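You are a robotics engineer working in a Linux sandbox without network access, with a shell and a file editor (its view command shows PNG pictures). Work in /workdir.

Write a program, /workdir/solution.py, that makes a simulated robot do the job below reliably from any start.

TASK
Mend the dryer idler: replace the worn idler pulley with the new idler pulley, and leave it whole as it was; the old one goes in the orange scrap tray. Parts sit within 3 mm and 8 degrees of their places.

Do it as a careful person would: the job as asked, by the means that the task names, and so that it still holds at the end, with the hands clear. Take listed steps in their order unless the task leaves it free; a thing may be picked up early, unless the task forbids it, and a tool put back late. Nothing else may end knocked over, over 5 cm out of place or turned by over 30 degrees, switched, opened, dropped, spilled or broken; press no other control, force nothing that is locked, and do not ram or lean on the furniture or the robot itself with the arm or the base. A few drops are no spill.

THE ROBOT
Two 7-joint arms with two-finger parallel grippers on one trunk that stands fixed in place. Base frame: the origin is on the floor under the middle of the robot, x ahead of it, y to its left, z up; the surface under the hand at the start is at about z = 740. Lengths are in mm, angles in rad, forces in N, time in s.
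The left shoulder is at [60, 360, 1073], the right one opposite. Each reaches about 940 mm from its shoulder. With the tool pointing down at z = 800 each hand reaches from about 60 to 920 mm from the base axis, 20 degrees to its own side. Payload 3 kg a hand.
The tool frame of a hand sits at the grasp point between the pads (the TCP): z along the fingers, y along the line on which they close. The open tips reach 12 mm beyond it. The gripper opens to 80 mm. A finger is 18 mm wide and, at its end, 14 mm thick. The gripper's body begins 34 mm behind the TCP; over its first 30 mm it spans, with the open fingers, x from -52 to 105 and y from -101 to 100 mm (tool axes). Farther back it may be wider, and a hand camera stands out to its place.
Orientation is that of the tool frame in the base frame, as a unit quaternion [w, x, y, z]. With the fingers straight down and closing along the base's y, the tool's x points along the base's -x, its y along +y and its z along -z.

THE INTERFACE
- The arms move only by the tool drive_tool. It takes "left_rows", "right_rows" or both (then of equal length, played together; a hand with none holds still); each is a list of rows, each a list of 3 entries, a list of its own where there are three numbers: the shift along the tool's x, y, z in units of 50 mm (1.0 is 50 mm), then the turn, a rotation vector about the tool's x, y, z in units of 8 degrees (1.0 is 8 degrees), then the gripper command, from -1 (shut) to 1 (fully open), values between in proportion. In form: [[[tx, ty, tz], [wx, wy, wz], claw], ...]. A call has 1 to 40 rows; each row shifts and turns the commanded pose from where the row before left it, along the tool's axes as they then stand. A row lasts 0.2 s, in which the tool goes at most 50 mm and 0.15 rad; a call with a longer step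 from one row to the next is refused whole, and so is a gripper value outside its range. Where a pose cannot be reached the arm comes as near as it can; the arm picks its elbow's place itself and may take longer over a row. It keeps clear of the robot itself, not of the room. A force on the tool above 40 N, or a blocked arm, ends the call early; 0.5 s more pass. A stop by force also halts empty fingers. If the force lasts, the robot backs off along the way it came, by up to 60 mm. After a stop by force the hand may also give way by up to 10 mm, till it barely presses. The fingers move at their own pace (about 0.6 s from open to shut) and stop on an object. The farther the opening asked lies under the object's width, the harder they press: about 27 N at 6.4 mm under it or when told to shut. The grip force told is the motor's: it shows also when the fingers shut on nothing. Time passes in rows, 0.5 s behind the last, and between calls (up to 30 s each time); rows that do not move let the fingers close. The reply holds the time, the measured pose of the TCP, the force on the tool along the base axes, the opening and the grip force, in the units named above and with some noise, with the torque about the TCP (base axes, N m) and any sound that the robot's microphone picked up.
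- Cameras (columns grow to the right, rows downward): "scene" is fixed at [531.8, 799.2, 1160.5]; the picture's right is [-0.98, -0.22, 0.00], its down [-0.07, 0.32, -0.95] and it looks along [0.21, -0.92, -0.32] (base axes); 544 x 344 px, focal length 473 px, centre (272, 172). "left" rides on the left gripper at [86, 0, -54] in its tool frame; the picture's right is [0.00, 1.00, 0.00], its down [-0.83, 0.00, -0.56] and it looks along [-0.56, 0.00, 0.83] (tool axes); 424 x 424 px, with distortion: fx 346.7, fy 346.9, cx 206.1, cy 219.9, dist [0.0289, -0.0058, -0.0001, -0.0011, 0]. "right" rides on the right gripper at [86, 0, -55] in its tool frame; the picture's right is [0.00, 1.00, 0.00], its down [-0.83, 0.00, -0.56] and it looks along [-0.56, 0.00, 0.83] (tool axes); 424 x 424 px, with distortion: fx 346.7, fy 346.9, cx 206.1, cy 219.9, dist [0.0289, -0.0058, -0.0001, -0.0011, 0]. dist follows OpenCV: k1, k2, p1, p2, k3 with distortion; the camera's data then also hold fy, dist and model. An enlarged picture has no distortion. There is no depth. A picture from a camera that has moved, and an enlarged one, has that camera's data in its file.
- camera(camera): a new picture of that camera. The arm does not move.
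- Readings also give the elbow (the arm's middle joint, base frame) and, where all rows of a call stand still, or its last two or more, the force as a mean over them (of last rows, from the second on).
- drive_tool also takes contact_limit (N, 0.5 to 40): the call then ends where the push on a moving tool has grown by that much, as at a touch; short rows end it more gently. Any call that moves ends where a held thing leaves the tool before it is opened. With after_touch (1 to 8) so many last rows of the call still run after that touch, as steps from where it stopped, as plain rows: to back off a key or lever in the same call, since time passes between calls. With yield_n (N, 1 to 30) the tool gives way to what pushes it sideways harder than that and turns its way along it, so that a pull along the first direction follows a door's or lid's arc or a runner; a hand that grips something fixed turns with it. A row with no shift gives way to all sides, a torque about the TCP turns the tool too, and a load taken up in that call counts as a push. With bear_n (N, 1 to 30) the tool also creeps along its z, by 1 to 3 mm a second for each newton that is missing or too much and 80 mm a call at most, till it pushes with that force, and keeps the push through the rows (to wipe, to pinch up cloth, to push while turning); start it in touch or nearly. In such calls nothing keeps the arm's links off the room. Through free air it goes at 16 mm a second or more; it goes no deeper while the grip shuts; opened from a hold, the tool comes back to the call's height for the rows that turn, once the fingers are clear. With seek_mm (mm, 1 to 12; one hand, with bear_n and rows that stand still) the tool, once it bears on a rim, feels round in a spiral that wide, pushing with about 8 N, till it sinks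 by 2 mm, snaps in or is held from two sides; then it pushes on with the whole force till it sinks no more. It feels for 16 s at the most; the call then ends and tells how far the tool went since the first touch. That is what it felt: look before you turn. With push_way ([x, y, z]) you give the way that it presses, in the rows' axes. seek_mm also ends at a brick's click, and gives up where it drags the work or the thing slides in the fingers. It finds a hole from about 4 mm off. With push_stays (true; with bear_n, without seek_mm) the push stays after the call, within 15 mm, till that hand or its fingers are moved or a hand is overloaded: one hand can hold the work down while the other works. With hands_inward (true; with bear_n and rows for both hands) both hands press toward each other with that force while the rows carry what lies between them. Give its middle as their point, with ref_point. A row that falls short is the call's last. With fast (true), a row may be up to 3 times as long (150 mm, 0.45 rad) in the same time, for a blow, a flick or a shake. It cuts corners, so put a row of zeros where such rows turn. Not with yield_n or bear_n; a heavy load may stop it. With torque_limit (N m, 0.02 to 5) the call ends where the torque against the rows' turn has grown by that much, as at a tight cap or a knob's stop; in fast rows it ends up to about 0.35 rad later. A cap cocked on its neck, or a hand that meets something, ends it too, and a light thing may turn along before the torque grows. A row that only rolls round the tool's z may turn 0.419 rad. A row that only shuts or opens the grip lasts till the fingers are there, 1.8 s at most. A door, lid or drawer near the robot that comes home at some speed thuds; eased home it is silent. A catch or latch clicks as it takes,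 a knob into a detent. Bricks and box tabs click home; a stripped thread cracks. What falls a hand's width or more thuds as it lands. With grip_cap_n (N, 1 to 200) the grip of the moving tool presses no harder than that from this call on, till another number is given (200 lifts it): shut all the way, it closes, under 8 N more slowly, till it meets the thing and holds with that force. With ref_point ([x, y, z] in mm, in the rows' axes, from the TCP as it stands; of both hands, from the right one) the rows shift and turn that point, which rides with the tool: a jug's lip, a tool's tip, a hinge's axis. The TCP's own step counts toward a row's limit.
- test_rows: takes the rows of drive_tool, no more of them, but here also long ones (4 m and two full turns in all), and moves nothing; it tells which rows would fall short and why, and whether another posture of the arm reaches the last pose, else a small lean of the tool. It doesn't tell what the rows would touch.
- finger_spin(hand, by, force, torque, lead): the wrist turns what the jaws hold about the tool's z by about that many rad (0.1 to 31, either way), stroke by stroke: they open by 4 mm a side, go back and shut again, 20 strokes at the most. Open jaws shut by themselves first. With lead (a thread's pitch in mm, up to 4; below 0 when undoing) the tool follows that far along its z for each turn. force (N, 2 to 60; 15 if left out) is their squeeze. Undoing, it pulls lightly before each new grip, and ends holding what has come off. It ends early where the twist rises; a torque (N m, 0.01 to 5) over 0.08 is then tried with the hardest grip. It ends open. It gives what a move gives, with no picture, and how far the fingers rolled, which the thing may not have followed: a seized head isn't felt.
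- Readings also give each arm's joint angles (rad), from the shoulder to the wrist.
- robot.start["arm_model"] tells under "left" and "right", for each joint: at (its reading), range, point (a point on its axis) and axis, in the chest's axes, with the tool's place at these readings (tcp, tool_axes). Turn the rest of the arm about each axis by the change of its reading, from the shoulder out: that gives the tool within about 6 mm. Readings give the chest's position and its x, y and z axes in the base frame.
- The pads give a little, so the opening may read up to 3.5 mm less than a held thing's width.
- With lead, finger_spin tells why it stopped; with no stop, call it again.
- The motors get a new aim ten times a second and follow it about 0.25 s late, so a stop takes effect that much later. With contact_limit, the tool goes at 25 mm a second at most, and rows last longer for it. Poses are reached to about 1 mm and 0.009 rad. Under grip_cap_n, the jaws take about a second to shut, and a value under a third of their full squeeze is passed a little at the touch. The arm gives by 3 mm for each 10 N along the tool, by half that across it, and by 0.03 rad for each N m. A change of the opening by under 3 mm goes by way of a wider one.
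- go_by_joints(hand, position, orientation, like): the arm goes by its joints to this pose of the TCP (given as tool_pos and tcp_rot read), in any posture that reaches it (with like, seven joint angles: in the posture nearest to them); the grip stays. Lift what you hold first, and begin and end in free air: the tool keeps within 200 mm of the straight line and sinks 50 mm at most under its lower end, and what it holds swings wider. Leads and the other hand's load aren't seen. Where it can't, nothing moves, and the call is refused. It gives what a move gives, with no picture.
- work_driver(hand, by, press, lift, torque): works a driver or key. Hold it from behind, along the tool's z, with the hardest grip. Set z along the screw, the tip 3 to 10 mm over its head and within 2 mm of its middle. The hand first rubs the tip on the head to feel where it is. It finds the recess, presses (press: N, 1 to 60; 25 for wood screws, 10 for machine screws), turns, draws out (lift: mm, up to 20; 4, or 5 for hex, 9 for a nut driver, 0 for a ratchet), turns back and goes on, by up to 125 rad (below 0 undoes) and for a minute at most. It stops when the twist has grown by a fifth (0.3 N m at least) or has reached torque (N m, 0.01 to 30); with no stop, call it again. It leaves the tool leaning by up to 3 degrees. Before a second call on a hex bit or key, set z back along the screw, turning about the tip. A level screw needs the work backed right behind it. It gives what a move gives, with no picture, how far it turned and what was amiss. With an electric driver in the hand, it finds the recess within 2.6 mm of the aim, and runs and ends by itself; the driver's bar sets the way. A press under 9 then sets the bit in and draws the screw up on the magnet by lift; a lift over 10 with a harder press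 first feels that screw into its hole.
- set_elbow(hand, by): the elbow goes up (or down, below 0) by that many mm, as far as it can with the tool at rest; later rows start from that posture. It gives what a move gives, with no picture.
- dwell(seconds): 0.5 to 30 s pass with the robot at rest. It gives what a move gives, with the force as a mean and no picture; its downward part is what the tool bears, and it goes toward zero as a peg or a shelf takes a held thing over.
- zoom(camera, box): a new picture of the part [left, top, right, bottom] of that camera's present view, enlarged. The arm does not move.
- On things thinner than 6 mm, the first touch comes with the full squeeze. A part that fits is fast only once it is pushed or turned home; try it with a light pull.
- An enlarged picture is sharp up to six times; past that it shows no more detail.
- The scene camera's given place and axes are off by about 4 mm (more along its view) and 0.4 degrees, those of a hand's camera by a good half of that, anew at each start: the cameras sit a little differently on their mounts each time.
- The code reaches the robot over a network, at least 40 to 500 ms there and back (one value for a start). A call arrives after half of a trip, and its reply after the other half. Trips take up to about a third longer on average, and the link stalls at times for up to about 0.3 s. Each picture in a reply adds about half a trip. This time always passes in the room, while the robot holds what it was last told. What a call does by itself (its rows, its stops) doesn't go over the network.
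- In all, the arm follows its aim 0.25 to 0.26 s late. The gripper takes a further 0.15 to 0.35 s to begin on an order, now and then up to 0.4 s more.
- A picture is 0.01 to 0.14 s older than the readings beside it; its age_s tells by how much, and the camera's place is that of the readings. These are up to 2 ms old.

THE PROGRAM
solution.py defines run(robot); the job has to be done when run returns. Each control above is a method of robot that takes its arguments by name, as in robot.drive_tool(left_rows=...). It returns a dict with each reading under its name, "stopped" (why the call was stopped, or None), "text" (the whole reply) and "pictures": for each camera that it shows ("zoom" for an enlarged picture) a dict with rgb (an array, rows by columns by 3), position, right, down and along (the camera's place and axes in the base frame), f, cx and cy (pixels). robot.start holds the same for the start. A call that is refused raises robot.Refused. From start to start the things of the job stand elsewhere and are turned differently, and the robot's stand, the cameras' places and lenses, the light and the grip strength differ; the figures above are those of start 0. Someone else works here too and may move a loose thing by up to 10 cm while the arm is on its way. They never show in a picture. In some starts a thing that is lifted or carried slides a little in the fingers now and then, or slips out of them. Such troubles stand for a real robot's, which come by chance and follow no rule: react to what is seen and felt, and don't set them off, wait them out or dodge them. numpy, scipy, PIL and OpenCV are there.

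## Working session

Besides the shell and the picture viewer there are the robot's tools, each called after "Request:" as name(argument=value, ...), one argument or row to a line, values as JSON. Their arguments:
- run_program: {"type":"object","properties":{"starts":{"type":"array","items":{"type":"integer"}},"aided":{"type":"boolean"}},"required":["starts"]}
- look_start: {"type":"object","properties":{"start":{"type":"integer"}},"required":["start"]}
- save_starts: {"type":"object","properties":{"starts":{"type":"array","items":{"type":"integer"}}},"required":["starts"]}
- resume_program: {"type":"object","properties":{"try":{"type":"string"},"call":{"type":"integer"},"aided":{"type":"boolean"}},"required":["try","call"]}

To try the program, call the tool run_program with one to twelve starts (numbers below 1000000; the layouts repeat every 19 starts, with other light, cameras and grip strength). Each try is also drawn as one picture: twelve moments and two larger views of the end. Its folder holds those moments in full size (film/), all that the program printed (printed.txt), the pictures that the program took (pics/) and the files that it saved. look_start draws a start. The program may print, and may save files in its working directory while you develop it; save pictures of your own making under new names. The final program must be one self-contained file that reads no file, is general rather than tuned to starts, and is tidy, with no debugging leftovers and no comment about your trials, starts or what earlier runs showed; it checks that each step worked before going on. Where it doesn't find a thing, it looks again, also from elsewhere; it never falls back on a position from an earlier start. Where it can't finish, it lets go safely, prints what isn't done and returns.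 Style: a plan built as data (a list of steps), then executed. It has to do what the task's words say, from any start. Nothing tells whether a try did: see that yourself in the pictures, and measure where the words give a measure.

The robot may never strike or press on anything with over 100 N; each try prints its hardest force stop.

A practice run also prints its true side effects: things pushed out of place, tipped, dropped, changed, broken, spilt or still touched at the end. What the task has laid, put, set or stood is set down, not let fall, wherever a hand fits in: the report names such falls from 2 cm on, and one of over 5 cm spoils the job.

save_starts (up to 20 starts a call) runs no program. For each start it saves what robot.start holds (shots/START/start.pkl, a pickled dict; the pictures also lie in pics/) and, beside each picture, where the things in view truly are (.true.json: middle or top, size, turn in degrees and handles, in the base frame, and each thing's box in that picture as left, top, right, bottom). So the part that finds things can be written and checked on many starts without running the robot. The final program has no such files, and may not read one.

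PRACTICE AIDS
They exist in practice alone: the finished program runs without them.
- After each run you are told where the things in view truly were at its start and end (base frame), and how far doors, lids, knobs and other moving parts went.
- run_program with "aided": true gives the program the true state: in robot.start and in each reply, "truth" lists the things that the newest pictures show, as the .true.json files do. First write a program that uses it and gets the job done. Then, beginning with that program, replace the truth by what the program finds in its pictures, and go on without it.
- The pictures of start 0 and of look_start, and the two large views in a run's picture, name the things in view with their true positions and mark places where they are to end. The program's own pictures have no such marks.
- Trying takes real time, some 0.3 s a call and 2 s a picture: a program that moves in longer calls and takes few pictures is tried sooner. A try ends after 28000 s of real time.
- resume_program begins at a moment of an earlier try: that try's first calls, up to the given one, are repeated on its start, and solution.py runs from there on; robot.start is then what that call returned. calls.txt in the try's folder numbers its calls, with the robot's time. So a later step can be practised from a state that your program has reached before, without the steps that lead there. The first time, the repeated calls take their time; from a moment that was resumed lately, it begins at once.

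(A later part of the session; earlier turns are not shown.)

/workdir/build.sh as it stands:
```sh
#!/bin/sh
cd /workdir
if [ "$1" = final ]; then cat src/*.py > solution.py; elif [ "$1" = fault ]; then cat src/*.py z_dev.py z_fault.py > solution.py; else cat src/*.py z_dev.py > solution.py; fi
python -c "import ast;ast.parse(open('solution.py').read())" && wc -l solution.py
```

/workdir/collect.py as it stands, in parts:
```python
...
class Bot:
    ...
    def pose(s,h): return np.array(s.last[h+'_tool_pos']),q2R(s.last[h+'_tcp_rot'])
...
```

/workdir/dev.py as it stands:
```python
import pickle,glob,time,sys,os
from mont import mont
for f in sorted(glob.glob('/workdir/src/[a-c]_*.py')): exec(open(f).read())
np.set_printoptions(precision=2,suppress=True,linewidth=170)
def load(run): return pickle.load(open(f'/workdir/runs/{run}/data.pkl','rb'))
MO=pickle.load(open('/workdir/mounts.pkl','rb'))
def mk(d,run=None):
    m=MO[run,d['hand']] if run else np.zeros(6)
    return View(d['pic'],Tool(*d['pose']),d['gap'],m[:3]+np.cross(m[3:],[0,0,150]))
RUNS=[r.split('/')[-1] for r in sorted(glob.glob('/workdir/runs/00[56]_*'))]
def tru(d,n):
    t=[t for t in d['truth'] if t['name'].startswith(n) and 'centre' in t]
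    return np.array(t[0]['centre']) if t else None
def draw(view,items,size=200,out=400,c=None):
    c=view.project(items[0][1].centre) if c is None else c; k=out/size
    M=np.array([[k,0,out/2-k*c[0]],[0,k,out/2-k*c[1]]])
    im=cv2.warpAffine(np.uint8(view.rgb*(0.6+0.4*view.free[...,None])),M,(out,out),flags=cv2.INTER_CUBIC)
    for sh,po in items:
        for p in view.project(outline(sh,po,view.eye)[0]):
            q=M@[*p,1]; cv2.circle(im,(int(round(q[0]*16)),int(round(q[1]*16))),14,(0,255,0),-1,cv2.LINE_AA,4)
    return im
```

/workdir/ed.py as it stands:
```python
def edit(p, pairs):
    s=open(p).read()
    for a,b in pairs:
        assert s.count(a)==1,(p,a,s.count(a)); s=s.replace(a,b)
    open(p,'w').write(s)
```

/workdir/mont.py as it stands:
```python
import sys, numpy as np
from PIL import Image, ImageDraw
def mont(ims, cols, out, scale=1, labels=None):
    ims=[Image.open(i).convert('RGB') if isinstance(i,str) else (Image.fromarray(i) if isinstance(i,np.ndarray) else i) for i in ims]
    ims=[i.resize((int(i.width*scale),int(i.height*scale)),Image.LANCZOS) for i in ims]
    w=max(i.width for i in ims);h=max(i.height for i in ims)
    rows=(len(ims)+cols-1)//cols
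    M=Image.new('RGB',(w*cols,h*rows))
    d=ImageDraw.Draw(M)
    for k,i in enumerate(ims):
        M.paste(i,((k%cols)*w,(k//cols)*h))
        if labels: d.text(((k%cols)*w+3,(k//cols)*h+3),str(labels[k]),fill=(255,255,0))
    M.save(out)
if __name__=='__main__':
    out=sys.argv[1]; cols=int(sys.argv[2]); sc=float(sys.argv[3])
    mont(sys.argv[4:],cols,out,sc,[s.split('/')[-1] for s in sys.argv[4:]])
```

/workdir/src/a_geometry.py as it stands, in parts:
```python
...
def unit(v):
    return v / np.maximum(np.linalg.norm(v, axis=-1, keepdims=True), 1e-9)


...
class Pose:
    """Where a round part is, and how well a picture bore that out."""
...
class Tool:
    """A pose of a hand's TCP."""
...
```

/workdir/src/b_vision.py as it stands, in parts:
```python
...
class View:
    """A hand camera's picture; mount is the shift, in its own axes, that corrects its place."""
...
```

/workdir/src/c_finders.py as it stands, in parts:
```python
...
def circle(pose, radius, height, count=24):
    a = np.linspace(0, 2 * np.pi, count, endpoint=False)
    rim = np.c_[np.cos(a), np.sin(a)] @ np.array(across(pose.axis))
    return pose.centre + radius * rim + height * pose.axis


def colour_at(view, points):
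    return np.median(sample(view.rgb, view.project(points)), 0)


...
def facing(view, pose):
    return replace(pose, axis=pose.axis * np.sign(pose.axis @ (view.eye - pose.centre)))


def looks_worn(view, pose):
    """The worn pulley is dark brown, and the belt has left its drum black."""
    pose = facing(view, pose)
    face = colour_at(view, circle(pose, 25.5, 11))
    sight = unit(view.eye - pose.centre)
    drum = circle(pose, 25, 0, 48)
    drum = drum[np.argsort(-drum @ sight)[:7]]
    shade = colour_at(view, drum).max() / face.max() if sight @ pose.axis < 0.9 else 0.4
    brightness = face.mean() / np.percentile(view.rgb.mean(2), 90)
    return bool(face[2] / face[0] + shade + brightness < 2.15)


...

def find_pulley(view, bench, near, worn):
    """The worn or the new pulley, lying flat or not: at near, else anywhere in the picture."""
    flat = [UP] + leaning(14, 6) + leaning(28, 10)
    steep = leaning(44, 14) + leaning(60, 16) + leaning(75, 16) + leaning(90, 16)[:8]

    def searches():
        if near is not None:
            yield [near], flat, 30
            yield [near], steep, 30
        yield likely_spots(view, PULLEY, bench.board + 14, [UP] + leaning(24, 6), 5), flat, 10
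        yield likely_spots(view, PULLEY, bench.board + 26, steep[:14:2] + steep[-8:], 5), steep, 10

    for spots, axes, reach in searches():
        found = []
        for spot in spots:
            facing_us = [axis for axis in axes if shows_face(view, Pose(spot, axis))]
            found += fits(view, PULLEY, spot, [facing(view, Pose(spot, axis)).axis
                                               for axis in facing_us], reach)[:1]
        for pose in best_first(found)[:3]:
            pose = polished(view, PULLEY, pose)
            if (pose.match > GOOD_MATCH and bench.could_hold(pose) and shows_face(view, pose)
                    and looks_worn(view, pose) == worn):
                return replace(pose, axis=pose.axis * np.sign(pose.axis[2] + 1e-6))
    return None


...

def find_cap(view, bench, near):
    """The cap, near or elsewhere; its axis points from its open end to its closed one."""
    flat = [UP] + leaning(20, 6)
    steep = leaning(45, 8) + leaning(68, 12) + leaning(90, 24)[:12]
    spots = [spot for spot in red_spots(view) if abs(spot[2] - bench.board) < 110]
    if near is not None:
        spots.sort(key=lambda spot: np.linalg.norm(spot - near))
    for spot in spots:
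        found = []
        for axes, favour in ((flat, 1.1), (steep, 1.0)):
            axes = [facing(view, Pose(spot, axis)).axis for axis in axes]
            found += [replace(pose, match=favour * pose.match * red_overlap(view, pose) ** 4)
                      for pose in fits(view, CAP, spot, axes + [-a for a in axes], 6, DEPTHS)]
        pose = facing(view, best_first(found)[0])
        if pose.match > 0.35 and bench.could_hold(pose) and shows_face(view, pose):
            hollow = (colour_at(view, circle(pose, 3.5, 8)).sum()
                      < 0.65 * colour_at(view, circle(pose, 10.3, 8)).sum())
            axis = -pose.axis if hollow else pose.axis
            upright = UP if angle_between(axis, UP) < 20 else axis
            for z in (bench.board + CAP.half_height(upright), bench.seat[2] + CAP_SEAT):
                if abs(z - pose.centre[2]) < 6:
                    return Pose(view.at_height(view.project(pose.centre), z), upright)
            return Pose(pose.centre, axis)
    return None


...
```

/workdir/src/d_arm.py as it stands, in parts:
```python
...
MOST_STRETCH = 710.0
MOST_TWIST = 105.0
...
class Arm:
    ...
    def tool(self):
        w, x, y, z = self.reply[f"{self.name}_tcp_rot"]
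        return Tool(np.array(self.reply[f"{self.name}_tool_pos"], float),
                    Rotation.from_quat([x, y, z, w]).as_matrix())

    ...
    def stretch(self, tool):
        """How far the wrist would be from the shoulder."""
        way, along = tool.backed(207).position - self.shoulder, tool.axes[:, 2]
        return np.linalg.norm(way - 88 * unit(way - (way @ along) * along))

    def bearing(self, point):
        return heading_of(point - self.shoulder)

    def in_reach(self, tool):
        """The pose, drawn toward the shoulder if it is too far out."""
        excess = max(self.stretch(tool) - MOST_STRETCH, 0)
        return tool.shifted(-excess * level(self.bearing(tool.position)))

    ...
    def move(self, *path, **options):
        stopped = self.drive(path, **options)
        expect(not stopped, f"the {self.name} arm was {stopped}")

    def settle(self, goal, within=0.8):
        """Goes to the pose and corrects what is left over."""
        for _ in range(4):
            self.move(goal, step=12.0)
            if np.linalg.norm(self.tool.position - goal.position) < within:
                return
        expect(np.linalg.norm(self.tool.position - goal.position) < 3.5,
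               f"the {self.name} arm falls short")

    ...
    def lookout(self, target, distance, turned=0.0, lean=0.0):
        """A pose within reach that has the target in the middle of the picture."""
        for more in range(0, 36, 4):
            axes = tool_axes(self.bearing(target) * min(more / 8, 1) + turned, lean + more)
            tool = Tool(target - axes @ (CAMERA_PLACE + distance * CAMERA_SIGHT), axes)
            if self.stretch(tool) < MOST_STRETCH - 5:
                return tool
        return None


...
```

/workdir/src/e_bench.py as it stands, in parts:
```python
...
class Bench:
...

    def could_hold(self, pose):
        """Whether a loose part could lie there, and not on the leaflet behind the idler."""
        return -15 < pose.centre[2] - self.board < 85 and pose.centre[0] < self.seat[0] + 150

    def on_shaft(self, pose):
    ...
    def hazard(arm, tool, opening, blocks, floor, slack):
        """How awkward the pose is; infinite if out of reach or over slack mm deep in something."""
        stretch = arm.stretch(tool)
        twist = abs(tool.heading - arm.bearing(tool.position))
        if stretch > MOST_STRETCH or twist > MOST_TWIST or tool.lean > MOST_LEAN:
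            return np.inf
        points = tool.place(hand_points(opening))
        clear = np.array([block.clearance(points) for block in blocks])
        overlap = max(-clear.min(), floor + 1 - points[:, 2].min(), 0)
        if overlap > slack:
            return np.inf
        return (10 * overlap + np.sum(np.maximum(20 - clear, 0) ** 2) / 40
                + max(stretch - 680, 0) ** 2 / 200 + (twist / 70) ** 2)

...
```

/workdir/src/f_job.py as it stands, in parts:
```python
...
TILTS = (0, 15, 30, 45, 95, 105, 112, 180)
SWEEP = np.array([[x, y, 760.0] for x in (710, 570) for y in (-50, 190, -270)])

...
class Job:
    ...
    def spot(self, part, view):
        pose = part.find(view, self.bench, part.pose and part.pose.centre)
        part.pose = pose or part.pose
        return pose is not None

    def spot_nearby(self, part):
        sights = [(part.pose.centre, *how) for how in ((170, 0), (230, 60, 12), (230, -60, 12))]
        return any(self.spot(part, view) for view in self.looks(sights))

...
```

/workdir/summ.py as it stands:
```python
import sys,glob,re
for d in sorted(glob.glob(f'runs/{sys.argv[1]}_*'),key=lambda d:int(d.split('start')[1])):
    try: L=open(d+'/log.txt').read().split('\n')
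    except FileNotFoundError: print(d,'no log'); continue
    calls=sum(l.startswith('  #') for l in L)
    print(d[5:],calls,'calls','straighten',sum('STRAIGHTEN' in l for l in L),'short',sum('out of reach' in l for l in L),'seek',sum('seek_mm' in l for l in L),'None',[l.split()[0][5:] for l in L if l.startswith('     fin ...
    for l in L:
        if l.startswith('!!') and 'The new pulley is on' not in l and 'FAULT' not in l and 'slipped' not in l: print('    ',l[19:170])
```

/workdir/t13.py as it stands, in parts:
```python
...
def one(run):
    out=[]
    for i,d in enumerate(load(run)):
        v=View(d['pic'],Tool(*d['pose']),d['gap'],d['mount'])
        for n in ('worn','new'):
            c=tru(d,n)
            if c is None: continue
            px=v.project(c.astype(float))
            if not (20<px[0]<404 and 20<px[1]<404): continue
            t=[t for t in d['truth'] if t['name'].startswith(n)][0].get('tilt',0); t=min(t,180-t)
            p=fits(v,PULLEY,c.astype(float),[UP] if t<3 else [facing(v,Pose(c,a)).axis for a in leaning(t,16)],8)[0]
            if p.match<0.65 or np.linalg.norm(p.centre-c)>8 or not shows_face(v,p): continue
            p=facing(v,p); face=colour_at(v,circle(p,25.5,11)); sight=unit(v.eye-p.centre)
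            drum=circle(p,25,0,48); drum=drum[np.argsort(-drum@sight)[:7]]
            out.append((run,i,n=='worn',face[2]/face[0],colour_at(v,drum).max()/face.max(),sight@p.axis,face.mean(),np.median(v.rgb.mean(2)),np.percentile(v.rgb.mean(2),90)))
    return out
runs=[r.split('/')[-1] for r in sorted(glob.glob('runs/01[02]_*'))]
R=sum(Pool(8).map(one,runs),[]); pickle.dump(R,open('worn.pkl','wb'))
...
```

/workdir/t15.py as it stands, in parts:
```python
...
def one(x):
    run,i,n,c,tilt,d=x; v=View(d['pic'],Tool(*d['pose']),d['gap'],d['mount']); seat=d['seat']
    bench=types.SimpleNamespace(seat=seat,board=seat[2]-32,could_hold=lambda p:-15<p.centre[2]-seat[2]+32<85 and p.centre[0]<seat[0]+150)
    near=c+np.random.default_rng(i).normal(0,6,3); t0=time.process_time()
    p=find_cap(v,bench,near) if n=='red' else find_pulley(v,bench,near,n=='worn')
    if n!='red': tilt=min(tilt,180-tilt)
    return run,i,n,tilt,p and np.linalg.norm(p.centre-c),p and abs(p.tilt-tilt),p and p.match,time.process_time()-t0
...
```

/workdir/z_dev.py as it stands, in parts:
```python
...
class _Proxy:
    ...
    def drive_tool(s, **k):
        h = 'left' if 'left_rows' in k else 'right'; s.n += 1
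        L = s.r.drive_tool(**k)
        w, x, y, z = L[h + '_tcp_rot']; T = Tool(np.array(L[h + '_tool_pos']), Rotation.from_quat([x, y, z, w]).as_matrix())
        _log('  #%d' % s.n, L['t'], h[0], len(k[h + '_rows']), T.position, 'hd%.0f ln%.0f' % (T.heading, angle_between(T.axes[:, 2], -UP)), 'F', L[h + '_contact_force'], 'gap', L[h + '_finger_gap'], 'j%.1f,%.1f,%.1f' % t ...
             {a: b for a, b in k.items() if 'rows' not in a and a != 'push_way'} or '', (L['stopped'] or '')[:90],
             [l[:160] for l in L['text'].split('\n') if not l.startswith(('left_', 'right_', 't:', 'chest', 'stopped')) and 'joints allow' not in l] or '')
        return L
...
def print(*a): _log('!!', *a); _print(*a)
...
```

Request:
run_program(
  starts=[202,209,213,214,215,216,217,218,219,220,221,222],
  aided=true,
)

```text
start 202: the program ran to its end; ended at 468 s after 224 calls; force stops 0; side effects: none; picture: runs/014_start202/film.png
truly, at the start (base frame, mm): new idler pulley middle [651.0, -144.0, 763.0], turned 76.0 degrees; red retainer cap middle [760.0, -45.0, 804.0], turned -90.0 degrees; worn idler pulley middle [760.0, -45.0, 784.0], turned -90.0 degrees; scrap tray top [760.0, 168.0, 756.0], turned -90.0 degrees; orange scrap tray middle [760.0, 168.0, 767.0], turned -90.0 degrees; idler arm middle [760.0, -10.0, 778.0], turned -90.0 degrees; idler job board middle [750.0, -10.0, 746.0], turned -90.0 degrees
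truly, at the end (base frame, mm): new idler pulley middle [760.0, -44.0, 784.0], turned -174.0 degrees; red retainer cap middle [760.0, -45.0, 804.0], turned -30.0 degrees; worn idler pulley middle [760.0, 168.0, 767.0], turned -61.0 degrees; scrap tray top [760.0, 168.0, 756.0], turned -90.0 degrees; orange scrap tray middle [760.0, 168.0, 767.0], turned -90.0 degrees
While trying to pull off the retainer cap and lay it aside: the retainer cap slipped out of the fingers.
While trying to put the new pulley on the shaft: the new pulley slipped out of the fingers.
While trying to press the retainer cap back on: the retainer cap slipped out of the fingers.
The new pulley is on the idler under its cap, and the worn one is in the scrap tray.

start 209: the program ran to its end; ended at 337 s after 175 calls; force stops 0; side effects: none; picture: runs/014_start209/film.png
truly, at the start (base frame, mm): new idler pulley middle [742.0, -196.0, 763.0], turned -172.0 degrees; red retainer cap middle [710.0, -45.0, 804.0], turned -90.0 degrees; worn idler pulley middle [710.0, -45.0, 784.0], turned -90.0 degrees; scrap tray top [710.0, 168.0, 756.0], turned -90.0 degrees; orange scrap tray middle [710.0, 168.0, 767.0], turned -90.0 degrees; idler arm middle [710.0, -10.0, 778.0], turned -90.0 degrees; idler job board middle [700.0, -10.0, 746.0], turned -90.0 degrees
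truly, at the end (base frame, mm): new idler pulley middle [710.0, -45.0, 784.0], turned -20.0 degrees; red retainer cap middle [710.0, -45.0, 804.0], turned 105.0 degrees; worn idler pulley middle [712.0, 169.0, 767.0], turned -79.0 degrees; scrap tray top [710.0, 168.0, 756.0], turned -90.0 degrees; orange scrap tray middle [710.0, 168.0, 767.0], turned -90.0 degrees
truly, parts that move: second window handle turns from 0 (shut) to 90 (open) degrees: 0 at the start, 0 to 0 on the way, 0 at the end
While trying to pull off the retainer cap and lay it aside: the retainer cap slipped out of the fingers.
While trying to lay the worn pulley in the scrap tray: the worn pulley slipped out of the fingers.
While trying to put the new pulley on the shaft: the new pulley slipped out of the fingers.
While trying to put the new pulley on the shaft: the new pulley slipped out of the fingers.
The new pulley is on the idler under its cap, and the worn one is in the scrap tray.

start 213: the program ran to its end; ended at 286 s after 176 calls; force stops 0; side effects: none; picture: runs/014_start213/film.png
truly, at the start (base frame, mm): new idler pulley middle [709.0, -178.0, 763.0], turned 102.0 degrees; red retainer cap middle [660.0, 5.0, 804.0], turned -90.0 degrees; worn idler pulley middle [660.0, 5.0, 784.0], turned -90.0 degrees; scrap tray top [660.0, 218.0, 756.0], turned -90.0 degrees; orange scrap tray middle [660.0, 218.0, 767.0], turned -90.0 degrees; idler arm middle [660.0, 40.0, 778.0], turned -90.0 degrees; idler job board middle [650.0, 40.0, 746.0], turned -90.0 degrees; idler leaflet middle [920.0, 147.0, 873.0], turned -87.0 degrees
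truly, at the end (base frame, mm): new idler pulley middle [660.0, 5.0, 784.0], turned 93.0 degrees; red retainer cap middle [659.0, 5.0, 804.0], turned -61.0 degrees; worn idler pulley middle [661.0, 219.0, 767.0], turned -60.0 degrees; scrap tray top [660.0, 218.0, 756.0], turned -90.0 degrees; orange scrap tray middle [660.0, 218.0, 767.0], turned -90.0 degrees
truly, parts that move: second window handle turns from 0 (shut) to 90 (open) degrees: 0 at the start, 0 to 0 on the way, 0 at the end
While trying to pull off the retainer cap and lay it aside: the retainer cap slipped out of the fingers.
While trying to put the new pulley on the shaft: the new pulley slipped out of the fingers.
While trying to press the retainer cap back on: the retainer cap slipped out of the fingers.
The new pulley is on the idler under its cap, and the worn one is in the scrap tray.

start 214: the program ran to its end; ended at 386 s after 181 calls; force stops 0; side effects: none; picture: runs/014_start214/film.png
truly, at the start (base frame, mm): new idler pulley middle [659.0, -56.0, 763.0], turned -177.0 degrees; red retainer cap middle [760.0, -45.0, 804.0], turned -90.0 degrees; worn idler pulley middle [760.0, -45.0, 784.0], turned -90.0 degrees; scrap tray top [760.0, 168.0, 756.0], turned -90.0 degrees; orange scrap tray middle [760.0, 168.0, 767.0], turned -90.0 degrees; idler arm middle [760.0, -10.0, 778.0], turned -90.0 degrees; idler job board middle [750.0, -10.0, 746.0], turned -90.0 degrees
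truly, at the end (base frame, mm): new idler pulley middle [760.0, -44.0, 784.0], turned -43.0 degrees; red retainer cap middle [760.0, -45.0, 804.0], turned -147.0 degrees; worn idler pulley middle [758.0, 168.0, 767.0], turned -35.0 degrees; scrap tray top [760.0, 168.0, 756.0], turned -90.0 degrees; orange scrap tray middle [760.0, 168.0, 767.0], turned -90.0 degrees
While trying to pull off the retainer cap and lay it aside: the retainer cap slipped out of the fingers.
While trying to lay the worn pulley in the scrap tray: the worn pulley slipped out of the fingers.
While trying to put the new pulley on the shaft: the new pulley slipped out of the fingers.
The new pulley is on the idler under its cap, and the worn one is in the scrap tray.

start 215: the program ran to its end; ended at 430 s after 206 calls; force stops 0; side effects: none; picture: runs/014_start215/film.png
truly, at the start (base frame, mm): new idler pulley middle [617.0, -280.0, 763.0], turned -56.0 degrees; red retainer cap middle [660.0, -145.0, 804.0], turned -90.0 degrees; worn idler pulley middle [660.0, -145.0, 784.0], turned -90.0 degrees; scrap tray top [660.0, 68.0, 756.0], turned -90.0 degrees; orange scrap tray middle [660.0, 68.0, 767.0], turned -90.0 degrees; idler leaflet middle [913.0, 27.0, 873.0], turned -93.0 degrees; idler arm middle [660.0, -110.0, 778.0], turned -90.0 degrees; idler job board middle [650.0, -110.0, 746.0], turned -90.0 degrees
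truly, at the end (base frame, mm): new idler pulley middle [660.0, -145.0, 784.0], turned 6.0 degrees; red retainer cap middle [660.0, -145.0, 804.0], turned -21.0 degrees; worn idler pulley middle [661.0, 69.0, 767.0], turned -100.0 degrees; scrap tray top [660.0, 68.0, 756.0], turned -90.0 degrees; idler arm middle [660.0, -110.0, 778.0], turned -90.0 degrees; idler job board middle [650.0, -110.0, 746.0], turned -90.0 degrees; orange scrap tray middle [660.0, 68.0, 767.0], turned -90.0 degrees
While trying to pull off the retainer cap and lay it aside: the retainer cap slipped out of the fingers.
While trying to put the new pulley on the shaft: the new pulley slipped out of the fingers.
The new pulley is on the idler under its cap, and the worn one is in the scrap tray.

start 216: the program ran to its end; ended at 320 s after 146 calls; force stops 0; side effects: none; picture: runs/014_start216/film.png
truly, at the start (base frame, mm): new idler pulley middle [696.0, -165.0, 762.0], turned 11.0 degrees; red retainer cap middle [710.0, 55.0, 804.0], turned -90.0 degrees; worn idler pulley middle [710.0, 55.0, 784.0], turned -90.0 degrees; scrap tray top [710.0, 268.0, 756.0], turned -90.0 degrees; orange scrap tray middle [710.0, 268.0, 767.0], turned -90.0 degrees; idler arm middle [710.0, 90.0, 778.0], turned -90.0 degrees; idler job board middle [700.0, 90.0, 746.0], turned -90.0 degrees; idler leaflet middle [948.0, 166.0, 873.0], turned -92.0 degrees
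truly, at the end (base frame, mm): new idler pulley middle [735.0, 68.0, 794.0], turned 133.0 degrees; red retainer cap middle [605.0, -52.0, 760.0], turned 84.0 degrees; worn idler pulley middle [731.0, 244.0, 767.0], turned -122.0 degrees; scrap tray top [710.0, 268.0, 756.0], turned -90.0 degrees; orange scrap tray middle [710.0, 268.0, 767.0], turned -90.0 degrees; idler arm middle [710.0, 90.0, 778.0], turned -90.0 degrees; idler job board middle [700.0, 90.0, 746.0], turned -90.0 degrees
While trying to pull off the retainer cap and lay it aside: the retainer cap slipped out of the fingers.
While trying to lay the worn pulley in the scrap tray: the worn pulley slipped out of the fingers.
While trying to put the new pulley on the shaft: the new pulley slipped out of the fingers.
While trying to put the new pulley on the shaft: there is no way to take the new pulley.
While trying to put the new pulley on the shaft: there is no way to take the new pulley.
While trying to put the new pulley on the shaft: there is no way to take the new pulley.
While trying to put the new pulley on the shaft: there is no way to take the new pulley.
While trying to put the new pulley on the shaft: there is no way to take the new pulley.
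Not done: put the new pulley on the shaft; press the retainer cap back on; inspect the work; take the hands clear.

start 217: the program ran to its end; ended at 390 s after 194 calls; force stops 0; side effects: none; picture: runs/014_start217/film.png
truly, at the start (base frame, mm): new idler pulley middle [751.0, -153.0, 763.0], turned 69.0 degrees; red retainer cap middle [760.0, -45.0, 804.0], turned -90.0 degrees; worn idler pulley middle [760.0, -45.0, 784.0], turned -90.0 degrees; scrap tray top [760.0, 168.0, 756.0], turned -90.0 degrees; orange scrap tray middle [760.0, 168.0, 767.0], turned -90.0 degrees; idler arm middle [760.0, -10.0, 778.0], turned -90.0 degrees; idler job board middle [750.0, -10.0, 746.0], turned -90.0 degrees
truly, at the end (base frame, mm): new idler pulley middle [759.0, -45.0, 784.0], turned -124.0 degrees; red retainer cap middle [760.0, -45.0, 804.0], turned -144.0 degrees; worn idler pulley middle [759.0, 168.0, 767.0], turned -43.0 degrees; scrap tray top [760.0, 169.0, 756.0], turned -90.0 degrees; orange scrap tray middle [760.0, 169.0, 767.0], turned -90.0 degrees
While trying to pull off the retainer cap and lay it aside: the retainer cap slipped out of the fingers.
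While trying to lay the worn pulley in the scrap tray: the worn pulley slipped out of the fingers.
While trying to put the new pulley on the shaft: the new pulley slipped out of the fingers.
The new pulley is on the idler under its cap, and the worn one is in the scrap tray.

start 218: the program ran to its end; ended at 396 s after 182 calls; force stops 0; side effects: none; picture: runs/014_start218/film.png
truly, at the start (base frame, mm): new idler pulley middle [743.0, -182.0, 763.0], turned 99.0 degrees; red retainer cap middle [710.0, -45.0, 804.0], turned -90.0 degrees; worn idler pulley middle [710.0, -45.0, 784.0], turned -90.0 degrees; scrap tray top [710.0, 168.0, 756.0], turned -90.0 degrees; orange scrap tray middle [710.0, 168.0, 767.0], turned -90.0 degrees; idler arm middle [710.0, -10.0, 778.0], turned -90.0 degrees; idler job board middle [700.0, -10.0, 746.0], turned -90.0 degrees
truly, at the end (base frame, mm): new idler pulley middle [710.0, -44.0, 784.0], turned 63.0 degrees; red retainer cap middle [710.0, -45.0, 804.0], turned -71.0 degrees; worn idler pulley middle [708.0, 169.0, 767.0], turned -39.0 degrees; orange scrap tray middle [710.0, 168.0, 767.0], turned -90.0 degrees
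While trying to lay the worn pulley in the scrap tray: the worn pulley slipped out of the fingers.
While trying to put the new pulley on the shaft: the new pulley slipped out of the fingers.
While trying to press the retainer cap back on: the retainer cap slipped out of the fingers.
The new pulley is on the idler under its cap, and the worn one is in the scrap tray.

start 219: the program ran to its end; ended at 395 s after 194 calls; force stops 0; side effects: none; picture: runs/014_start219/film.png
truly, at the start (base frame, mm): new idler pulley middle [699.0, -249.0, 763.0], turned -117.0 degrees; red retainer cap middle [710.0, -45.0, 804.0], turned -90.0 degrees; worn idler pulley middle [710.0, -45.0, 784.0], turned -90.0 degrees; scrap tray top [710.0, 168.0, 756.0], turned -90.0 degrees; orange scrap tray middle [710.0, 168.0, 767.0], turned -90.0 degrees; idler arm middle [710.0, -10.0, 778.0], turned -90.0 degrees; idler job board middle [700.0, -10.0, 746.0], turned -90.0 degrees; idler leaflet middle [956.0, 83.0, 873.0], turned -89.0 degrees
truly, at the end (base frame, mm): new idler pulley middle [709.0, -45.0, 784.0], turned -67.0 degrees; red retainer cap middle [709.0, -45.0, 804.0], turned 156.0 degrees; worn idler pulley middle [698.0, 179.0, 767.0], turned 153.0 degrees; orange scrap tray middle [710.0, 167.0, 767.0], turned -90.0 degrees
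While trying to pull off the retainer cap and lay it aside: the retainer cap slipped out of the fingers.
While trying to lay the worn pulley in the scrap tray: the worn pulley slipped out of the fingers.
While trying to press the retainer cap back on: the retainer cap slipped out of the fingers.
The new pulley is on the idler under its cap, and the worn one is in the scrap tray.

start 220: the program ran to its end; ended at 269 s after 160 calls; force stops 0; side effects: none; picture: runs/014_start220/film.png
truly, at the start (base frame, mm): new idler pulley middle [662.0, -134.0, 763.0], turned 10.0 degrees; red retainer cap middle [760.0, 5.0, 804.0], turned -90.0 degrees; worn idler pulley middle [760.0, 5.0, 784.0], turned -90.0 degrees; scrap tray top [760.0, 218.0, 756.0], turned -90.0 degrees; orange scrap tray middle [760.0, 218.0, 767.0], turned -90.0 degrees; idler arm middle [760.0, 40.0, 778.0], turned -90.0 degrees; idler job board middle [750.0, 40.0, 746.0], turned -90.0 degrees
truly, at the end (base frame, mm): new idler pulley middle [760.0, 5.0, 784.0], turned 46.0 degrees; red retainer cap middle [760.0, 5.0, 804.0], turned -60.0 degrees; worn idler pulley middle [765.0, 217.0, 767.0], turned -60.0 degrees; scrap tray top [760.0, 218.0, 756.0], turned -90.0 degrees; orange scrap tray middle [760.0, 218.0, 767.0], turned -90.0 degrees
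While trying to pull off the retainer cap and lay it aside: the retainer cap slipped out of the fingers.
While trying to put the new pulley on the shaft: the new pulley slipped out of the fingers.
The new pulley is on the idler under its cap, and the worn one is in the scrap tray.

start 221: the program ran to its end; ended at 566 s after 244 calls; force stops 0; side effects: none; picture: runs/014_start221/film.png
truly, at the start (base frame, mm): new idler pulley middle [651.0, -144.0, 763.0], turned 76.0 degrees; red retainer cap middle [760.0, -45.0, 804.0], turned -90.0 degrees; worn idler pulley middle [760.0, -45.0, 784.0], turned -90.0 degrees; scrap tray top [760.0, 168.0, 756.0], turned -90.0 degrees; orange scrap tray middle [760.0, 168.0, 767.0], turned -90.0 degrees; idler arm middle [760.0, -10.0, 778.0], turned -90.0 degrees; idler job board middle [750.0, -10.0, 746.0], turned -90.0 degrees
truly, at the end (base frame, mm): new idler pulley middle [760.0, -45.0, 784.0], turned 156.0 degrees; red retainer cap middle [760.0, -45.0, 804.0], turned 139.0 degrees; worn idler pulley middle [761.0, 170.0, 767.0], turned -58.0 degrees; orange scrap tray middle [760.0, 168.0, 767.0], turned -90.0 degrees
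While trying to pull off the retainer cap and lay it aside: the retainer cap slipped out of the fingers.
While trying to lay the worn pulley in the scrap tray: the worn pulley slipped out of the fingers.
While trying to put the new pulley on the shaft: the new pulley slipped out of the fingers.
While trying to press the retainer cap back on: the retainer cap slipped out of the fingers.
The new pulley is on the idler under its cap, and the worn one is in the scrap tray.

start 222: the program ran to its end; ended at 341 s after 170 calls; force stops 0; side effects: none; picture: runs/014_start222/film.png
truly, at the start (base frame, mm): new idler pulley middle [638.0, -120.0, 763.0], turned 12.0 degrees; red retainer cap middle [710.0, 5.0, 804.0], turned -90.0 degrees; worn idler pulley middle [710.0, 5.0, 784.0], turned -90.0 degrees; scrap tray top [710.0, 218.0, 756.0], turned -90.0 degrees; orange scrap tray middle [710.0, 218.0, 767.0], turned -90.0 degrees; idler arm middle [710.0, 40.0, 778.0], turned -90.0 degrees; idler job board middle [700.0, 40.0, 746.0], turned -90.0 degrees
truly, at the end (base frame, mm): new idler pulley middle [710.0, 6.0, 784.0], turned 75.0 degrees; red retainer cap middle [710.0, 5.0, 804.0], turned -140.0 degrees; worn idler pulley middle [711.0, 219.0, 767.0], turned -69.0 degrees; scrap tray top [710.0, 218.0, 756.0], turned -90.0 degrees; orange scrap tray middle [710.0, 218.0, 767.0], turned -90.0 degrees
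While trying to lay the worn pulley in the scrap tray: the worn pulley slipped out of the fingers.
While trying to put the new pulley on the shaft: the new pulley slipped out of the fingers.
The new pulley is on the idler under its cap, and the worn one is in the scrap tray.
```

```bash
cd /workdir && python summ.py 014 | cut -c1-230; grep -n FAULT runs/014_start216/log.txt | cut -c1-110; awk '/FAULT..\x27new/{f=1} f' runs/014_start216/log.txt | sed 's/  */ /g' | grep -E 'PIC|find_|gripp' | head -12 | cut -c1-150; echo; awk '/FAULT..\x27worn/{f=1} /== put/{f=0} f' runs/014_start216/log.txt | sed 's/  */ /g' | grep -E 'find_|gripp' | cut -c1-150; grep -h -B3 -A1 'STRAIGHTEN\|out of reach' runs/014_*/log.txt | sed 's/  */ /g' | cut -c1-200 | head -30
```

```text
014_start202 224 calls straighten 0 short 0 seek 1 None ['pulley', 'held', 'cap', 'cap'] sounds pop snap
014_start209 175 calls straighten 0 short 0 seek 0 None ['pulley', 'pulley'] sounds pop snap
014_start213 176 calls straighten 0 short 0 seek 1 None ['cap'] sounds pop snap
014_start214 181 calls straighten 0 short 0 seek 0 None ['cap'] sounds pop snap
014_start215 206 calls straighten 0 short 0 seek 0 None ['pulley', 'pulley', 'cap', 'cap'] sounds pop snap
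014_start216 146 calls straighten 0 short 0 seek 0 None ['pulley', 'pulley', 'pulley', 'pulley', 'pulley', 'pulley'] sounds pop
     put the new pulley on the shaft: there is no way to take the new pulley.
     put the new pulley on the shaft: there is no way to take the new pulley.
     put the new pulley on the shaft: there is no way to take the new pulley.
     put the new pulley on the shaft: there is no way to take the new pulley.
     put the new pulley on the shaft: there is no way to take the new pulley.
     e new pulley on the shaft; press the retainer cap back on; inspect the work; take the hands clear.
014_start217 194 calls straighten 0 short 0 seek 0 None ['pulley', 'pulley'] sounds pop snap
014_start218 182 calls straighten 0 short 0 seek 0 None ['pulley', 'pulley', 'pulley', 'pulley'] sounds pop snap
014_start219 194 calls straighten 0 short 0 seek 0 None ['cap', 'cap', 'cap', 'cap'] sounds pop snap
014_start220 160 calls straighten 0 short 0 seek 0 None [] sounds pop snap
014_start221 244 calls straighten 0 short 0 seek 1 None ['pulley', 'pulley', 'pulley', 'pulley', 'pulley', 'pulley', 'cap'] sounds pop snap
014_start222 170 calls straighten 0 short 0 seek 0 None ['pulley', 'pulley', 'pulley', 'pulley', 'pulley'] sounds pop snap
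61:!! FAULT ('retainer cap', 'pull off the retainer cap and lay it aside') row 5 of 8
125:!! FAULT ('worn pulley', 'lay the worn pulley in the scrap tray') row 12 of 16
159:!! FAULT ('new pulley', 'put the new pulley on the shaft') row 23 of 26
 #113 PIC 39 left new [735.0, 68.0, 794.0] t50 | red [605.0, -52.0, 760.0] t0 | worn [731.0, 244.0, 767.0] t0
 find_pulley {'worn': False} None 14.3s
 #115 PIC 40 left new [735.0, 68.0, 794.0] t50 | red [605.0, -52.0, 760.0] t0 | worn [731.0, 244.0, 767.0] t0
 find_pulley {'worn': False} [732.3 245.2 765.7] tilt 0.5 m0.72 4.8s
 #117 PIC 41 left new [735.0, 68.0, 794.0] t50 | red [605.0, -52.0, 760.0] t0 | worn [731.0, 244.0, 767.0] t0
 find_pulley {'worn': False} None 11.3s
 #119 PIC 42 left new [735.0, 68.0, 794.0] t50 | red [605.0, -52.0, 760.0] t0 | worn [731.0, 244.0, 767.0] t0
 find_pulley {'worn': False} [730.7 243.4 767.3] tilt 0.4 m0.83 0.8s
 gripping 1 None 0.2s
 gripping 2 None 0.2s
 gripping 2 {'slack': 18} None 0.2s
 #123 PIC 43 left new [735.0, 68.0, 794.0] t50 | red [605.0, -52.0, 760.0] t0 | worn [731.0, 244.0, 767.0] t0

 find_tray [708.9 268.4 752.7] 0.0s
 find_pulley {'worn': True} [730.3 244.3 766.6] tilt 0.6 m0.93 6.1s
 find_pulley {'worn': True} [730.7 244.2 766.8] tilt 0.6 m0.95 0.3s
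 gripping 1 None 0.1s
```

```bash
cd /workdir && python - <<'EOF'
from dev import *
D=load('014_start216'); ims=[];lab=[]
for i in range(len(D)-3,len(D)):
    d=D[i]; v=View(d['pic'],Tool(*d['pose']),d['gap'],d['mount'])
    ims.append(draw(v,[(globals()[s],Pose(cc,a)) for _,s,cc,a in d['found']],300,380,c=np.array([212,212]))); lab.append(i)
    print([ (s,cc,a) for _,s,cc,a in d['found']])
mont(ims,3,'v/a.png',1,lab)
EOF
```

```text
[('PULLEY', array([730.69, 243.64, 767.26]), array([-0.01,  0.  ,  1.  ]))]
[]
[('PULLEY', array([730.9 , 243.54, 766.52]), array([-0.01, -0.  ,  1.  ]))]
```

```bash
cd /workdir && python - <<'EOF'
from dev import *
D=load('014_start216'); ims=[];lab=[]
for i in (39,40,41,42):
    d=D[i]; v=View(d['pic'],Tool(*d['pose']),d['gap'],d['mount'])
    ims.append(draw(v,[(globals()[s],Pose(cc,a)) for _,s,cc,a in d['found']],424,340,c=np.array([212,212]))); lab.append(i)
    for _,s,cc,a in d['found']:
        p=facing(v,Pose(cc,a)); face=colour_at(v,circle(p,25.5,11)); sight=unit(v.eye-p.centre)
        drum=circle(p,25,0,48); drum=drum[np.argsort(-drum@sight)[:7]]
        print(i,face,colour_at(v,drum),sight@p.axis,np.percentile(v.rgb.mean(2),90))
mont(ims,4,'v/a.png',1,lab)
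EOF
```

```text
40 [124.47  86.19  49.12] [174.25  83.52  28.05] 0.5388561999299607 136.98433
42 [105.1   74.98  44.33] [181.5   85.65  27.11] 0.6959918683322484 128.99576
```

View /workdir/v/a.png

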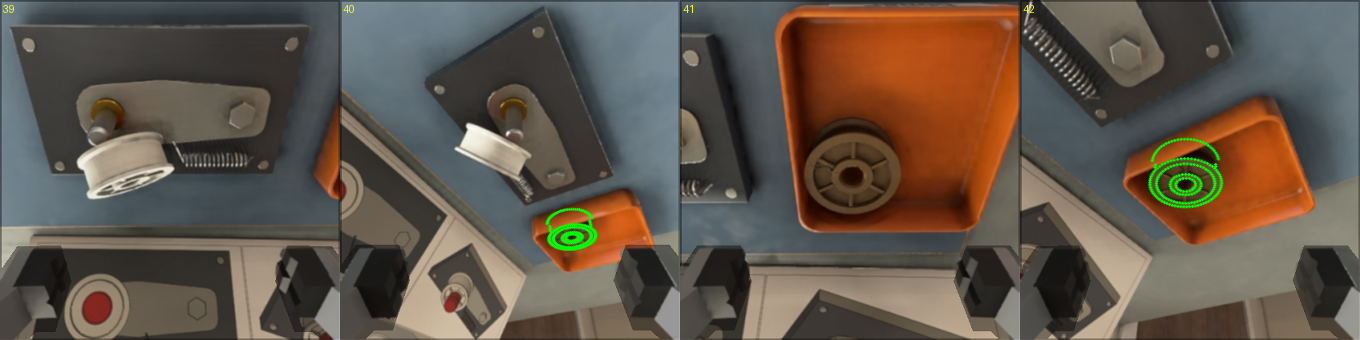

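```bash
cd /workdir && sed -i 's/colour_at(v,drum).max()\/face.max(),sight/colour_at(v,drum)[2]\/face[2],sight/; s/runs\/01\[02\]_\*/runs\/01[024]_*/' t13.py && python t13.py >/dev/null && cat > t14.py <<'EOF'
from dev import *
R=pickle.load(open('worn.pkl','rb'))
A=np.array([r[2:] for r in R],float); w=A[:,0]>0
rel=A[:,4]/A[:,6]
for dflt in (0.3,0.4,0.5):
  for k in (0.7,1,1.4):
    f=A[:,1]+np.where(A[:,3]<0.9,np.minimum(A[:,2],1),dflt)+k*rel
    ths=np.linspace(0.5,3.5,301); e=np.array([((f<t)!=w).sum() for t in ths]); j=int(np.argmin(e))
    print(dflt,k,'best',ths[j].round(2),e[j],'of',len(w),'worn top',np.sort(f[w])[-8:],'new low',np.sort(f[~w])[:6])
EOF
python t14.py
```

```text
0.3 0.7 best 1.73 7 of 1912 worn top [1.69 1.72 1.73 1.79 1.8  1.88 1.91 2.11] new low [1.64 1.68 1.77 1.77 1.81 1.83]
0.3 1 best 2.02 7 of 1912 worn top [2.   2.01 2.02 2.05 2.18 2.31 2.33 2.45] new low [1.97 2.02 2.05 2.1  2.13 2.15]
0.3 1.4 best 2.5 8 of 1912 worn top [2.43 2.47 2.47 2.49 2.71 2.87 2.89 2.9 ] new low [2.37 2.4  2.43 2.48 2.54 2.56]
0.4 0.7 best 1.73 5 of 1912 worn top [1.69 1.72 1.73 1.79 1.8  1.88 1.91 2.11] new low [1.74 1.78 1.86 1.87 1.87 1.91]
0.4 1 best 2.06 4 of 1912 worn top [2.   2.01 2.02 2.05 2.18 2.31 2.33 2.45] new low [2.07 2.12 2.13 2.15 2.19 2.2 ]
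0.4 1.4 best 2.5 5 of 1912 worn top [2.43 2.47 2.47 2.49 2.71 2.87 2.89 2.9 ] new low [2.37 2.5  2.53 2.58 2.63 2.64]
0.5 0.7 best 1.81 3 of 1912 worn top [1.69 1.72 1.73 1.79 1.8  1.88 1.91 2.11] new low [1.84 1.86 1.88 1.91 1.94 1.97]
0.5 1 best 2.06 4 of 1912 worn top [2.   2.01 2.02 2.05 2.18 2.31 2.33 2.45] new low [2.13 2.17 2.19 2.22 2.25 2.25]
0.5 1.4 best 2.5 5 of 1912 worn top [2.43 2.47 2.47 2.49 2.71 2.87 2.89 2.9 ] new low [2.37 2.6  2.63 2.63 2.68 2.71]
```

```bash
cd /workdir && python - <<'EOF'
from ed import edit
edit('src/c_finders.py',[
('''    shade = colour_at(view, drum).max() / face.max() if sight @ pose.axis < 0.9 else 0.4
''','''    shade = min(colour_at(view, drum)[2] / face[2], 1) if sight @ pose.axis < 0.9 else 0.5
'''),
('brightness < 2.15','brightness < 2.09'),
('''    face = colour_at(view, circle(pose, 25.5, 11))
''','''    face = colour_at(view, circle(pose, 25.5, 11)) + 1
'''),
('''def find_pulley(view, bench, near, worn):
    """The worn or the new pulley, lying flat or not: at near, else anywhere in the picture."""''',
'''def find_pulley(view, bench, part, worn):
    """The worn or the new pulley, flat or not: where it was, else anywhere in the picture."""'''),
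('''        if near is not None:
            yield [near], flat, 30
            yield [near], steep, 30
''','''        if part.pose:
            yield [part.pose.centre], flat, 30
            yield [part.pose.centre], steep, 30
'''),
('''GOOD_MATCH and bench.could_hold(pose) and''','''GOOD_MATCH and bench.could_hold(part, pose) and'''),
('''def find_cap(view, bench, near):
    """The cap, near or elsewhere; its axis points from its open end to its closed one."""''',
'''def find_cap(view, bench, part):
    """The cap, however it lies; its axis points from its open end to its closed one."""'''),
('''    if near is not None:
        spots.sort(key=lambda spot: np.linalg.norm(spot - near))''','''    if part.pose:
        spots.sort(key=lambda spot: np.linalg.norm(spot - part.pose.centre))'''),
('0.35 and bench.could_hold(pose)','0.35 and bench.could_hold(part, pose)'),
])
edit('src/e_bench.py',[
('''    def could_hold(self, pose):
        """Whether a loose part could lie there, and not on the leaflet behind the idler."""
        return -15 < pose.centre[2] - self.board < 85 and pose.centre[0] < self.seat[0] + 150
''','''    def could_hold(self, part, pose):
        """Whether the part could lie there: not in another one, nor on the leaflet at the rear."""
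        taken = any(np.linalg.norm(other.pose.centre - pose.centre) < 10
                    for other in self.parts if other is not part and other.pose)
        return (-15 < pose.centre[2] - self.board < 85 and pose.centre[0] < self.seat[0] + 150
                and not taken)
'''),
])
edit('src/d_arm.py',[
('''            if self.stretch(tool) < MOST_STRETCH - 5:
''','''            if self.stretch(tool) < MOST_STRETCH - 5 and self.twist(tool) < MOST_TWIST:
'''),
('''    def in_reach(self''','''    def twist(self, tool):
        return abs(tool.heading - self.bearing(tool.position))

    def in_reach(self'''),
])
edit('src/e_bench.py',[('''        stretch = arm.stretch(tool)
        twist = abs(tool.heading - arm.bearing(tool.position))
''','''        stretch, twist = arm.stretch(tool), arm.twist(tool)
''')])
edit('src/f_job.py',[
('part.find(view, self.bench, part.pose and part.pose.centre)','part.find(view, self.bench, part)'),
('''        sights = [(part.pose.centre, *how) for how in ((170, 0), (230, 60, 12), (230, -60, 12))]
''','''        sights = [(part.pose.centre, *how) for how in CLOSE_SIGHTS]
'''),
('''SWEEP = np''','''CLOSE_SIGHTS = ((170, 0, 0), (230, 60, 12), (230, -60, 12), (210, 70, -26), (210, -70, -26))
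SWEEP = np'''),
])
edit('t15.py',[('could_hold=lambda p:','could_hold=lambda q,p:'),('near=c+np.random.default_rng(i).normal(0,6,3)','near=types.SimpleNamespace(pose=Pose(c+np.random.default_rng(i).normal(0,6,3)))')])
EOF
./build.sh fault; python t15.py worn,new 014; python t15.py red 014; grep -h -o 'j-\?[0-9.]*,-\?[0-9.]*,-\?[0-9.]*' runs/014_*/log.txt | tr -d j | python -c "
import sys,numpy as np
A=np.array([list(map(float,l.split(','))) for l in sys.stdin]); print(A.min(0),A.max(0))"
```

```text
1467 solution.py
35 cases; none 6 wrong 0 time 1.7
209 (26, 'worn', 17) None
216 (39, 'new', 50) None
216 (40, 'new', 50) None
217 (42, 'new', 90) None
218 (39, 'new', 45) None
218 (40, 'new', 45) None
30 cases; none 5 wrong 3 time 0.8
202 (62, 'red', 90) None
215 (18, 'red', 147) [ 3.81 14.25  0.  ]
215 (51, 'red', 90) None
215 (52, 'red', 90) [6.52 0.47 0.  ]
219 (18, 'red', 89) None
219 (19, 'red', 89) None
221 (61, 'red', 180) [ 4.03 15.04  0.  ]
221 (67, 'red', 90) None
[-0.7 -0.3 -0.7] [1.  1.3 0.9]
```

```bash
cd /workdir && python - <<'EOF'
from ed import edit
edit('src/d_arm.py',[
('''        """Goes to the pose and corrects what is left over."""''','''        """Goes gently to the pose and corrects what is left over."""'''),
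('self.move(goal, step=12.0)','self.move(goal, step=8.0, contact_limit=8)'),
])
edit('z_dev.py',[("if 'rows' not in a and a != 'push_way'","if 'rows' not in a and a != 'push_way' and b != 8")])
EOF
./build.sh fault
```

```text
1467 solution.py
```

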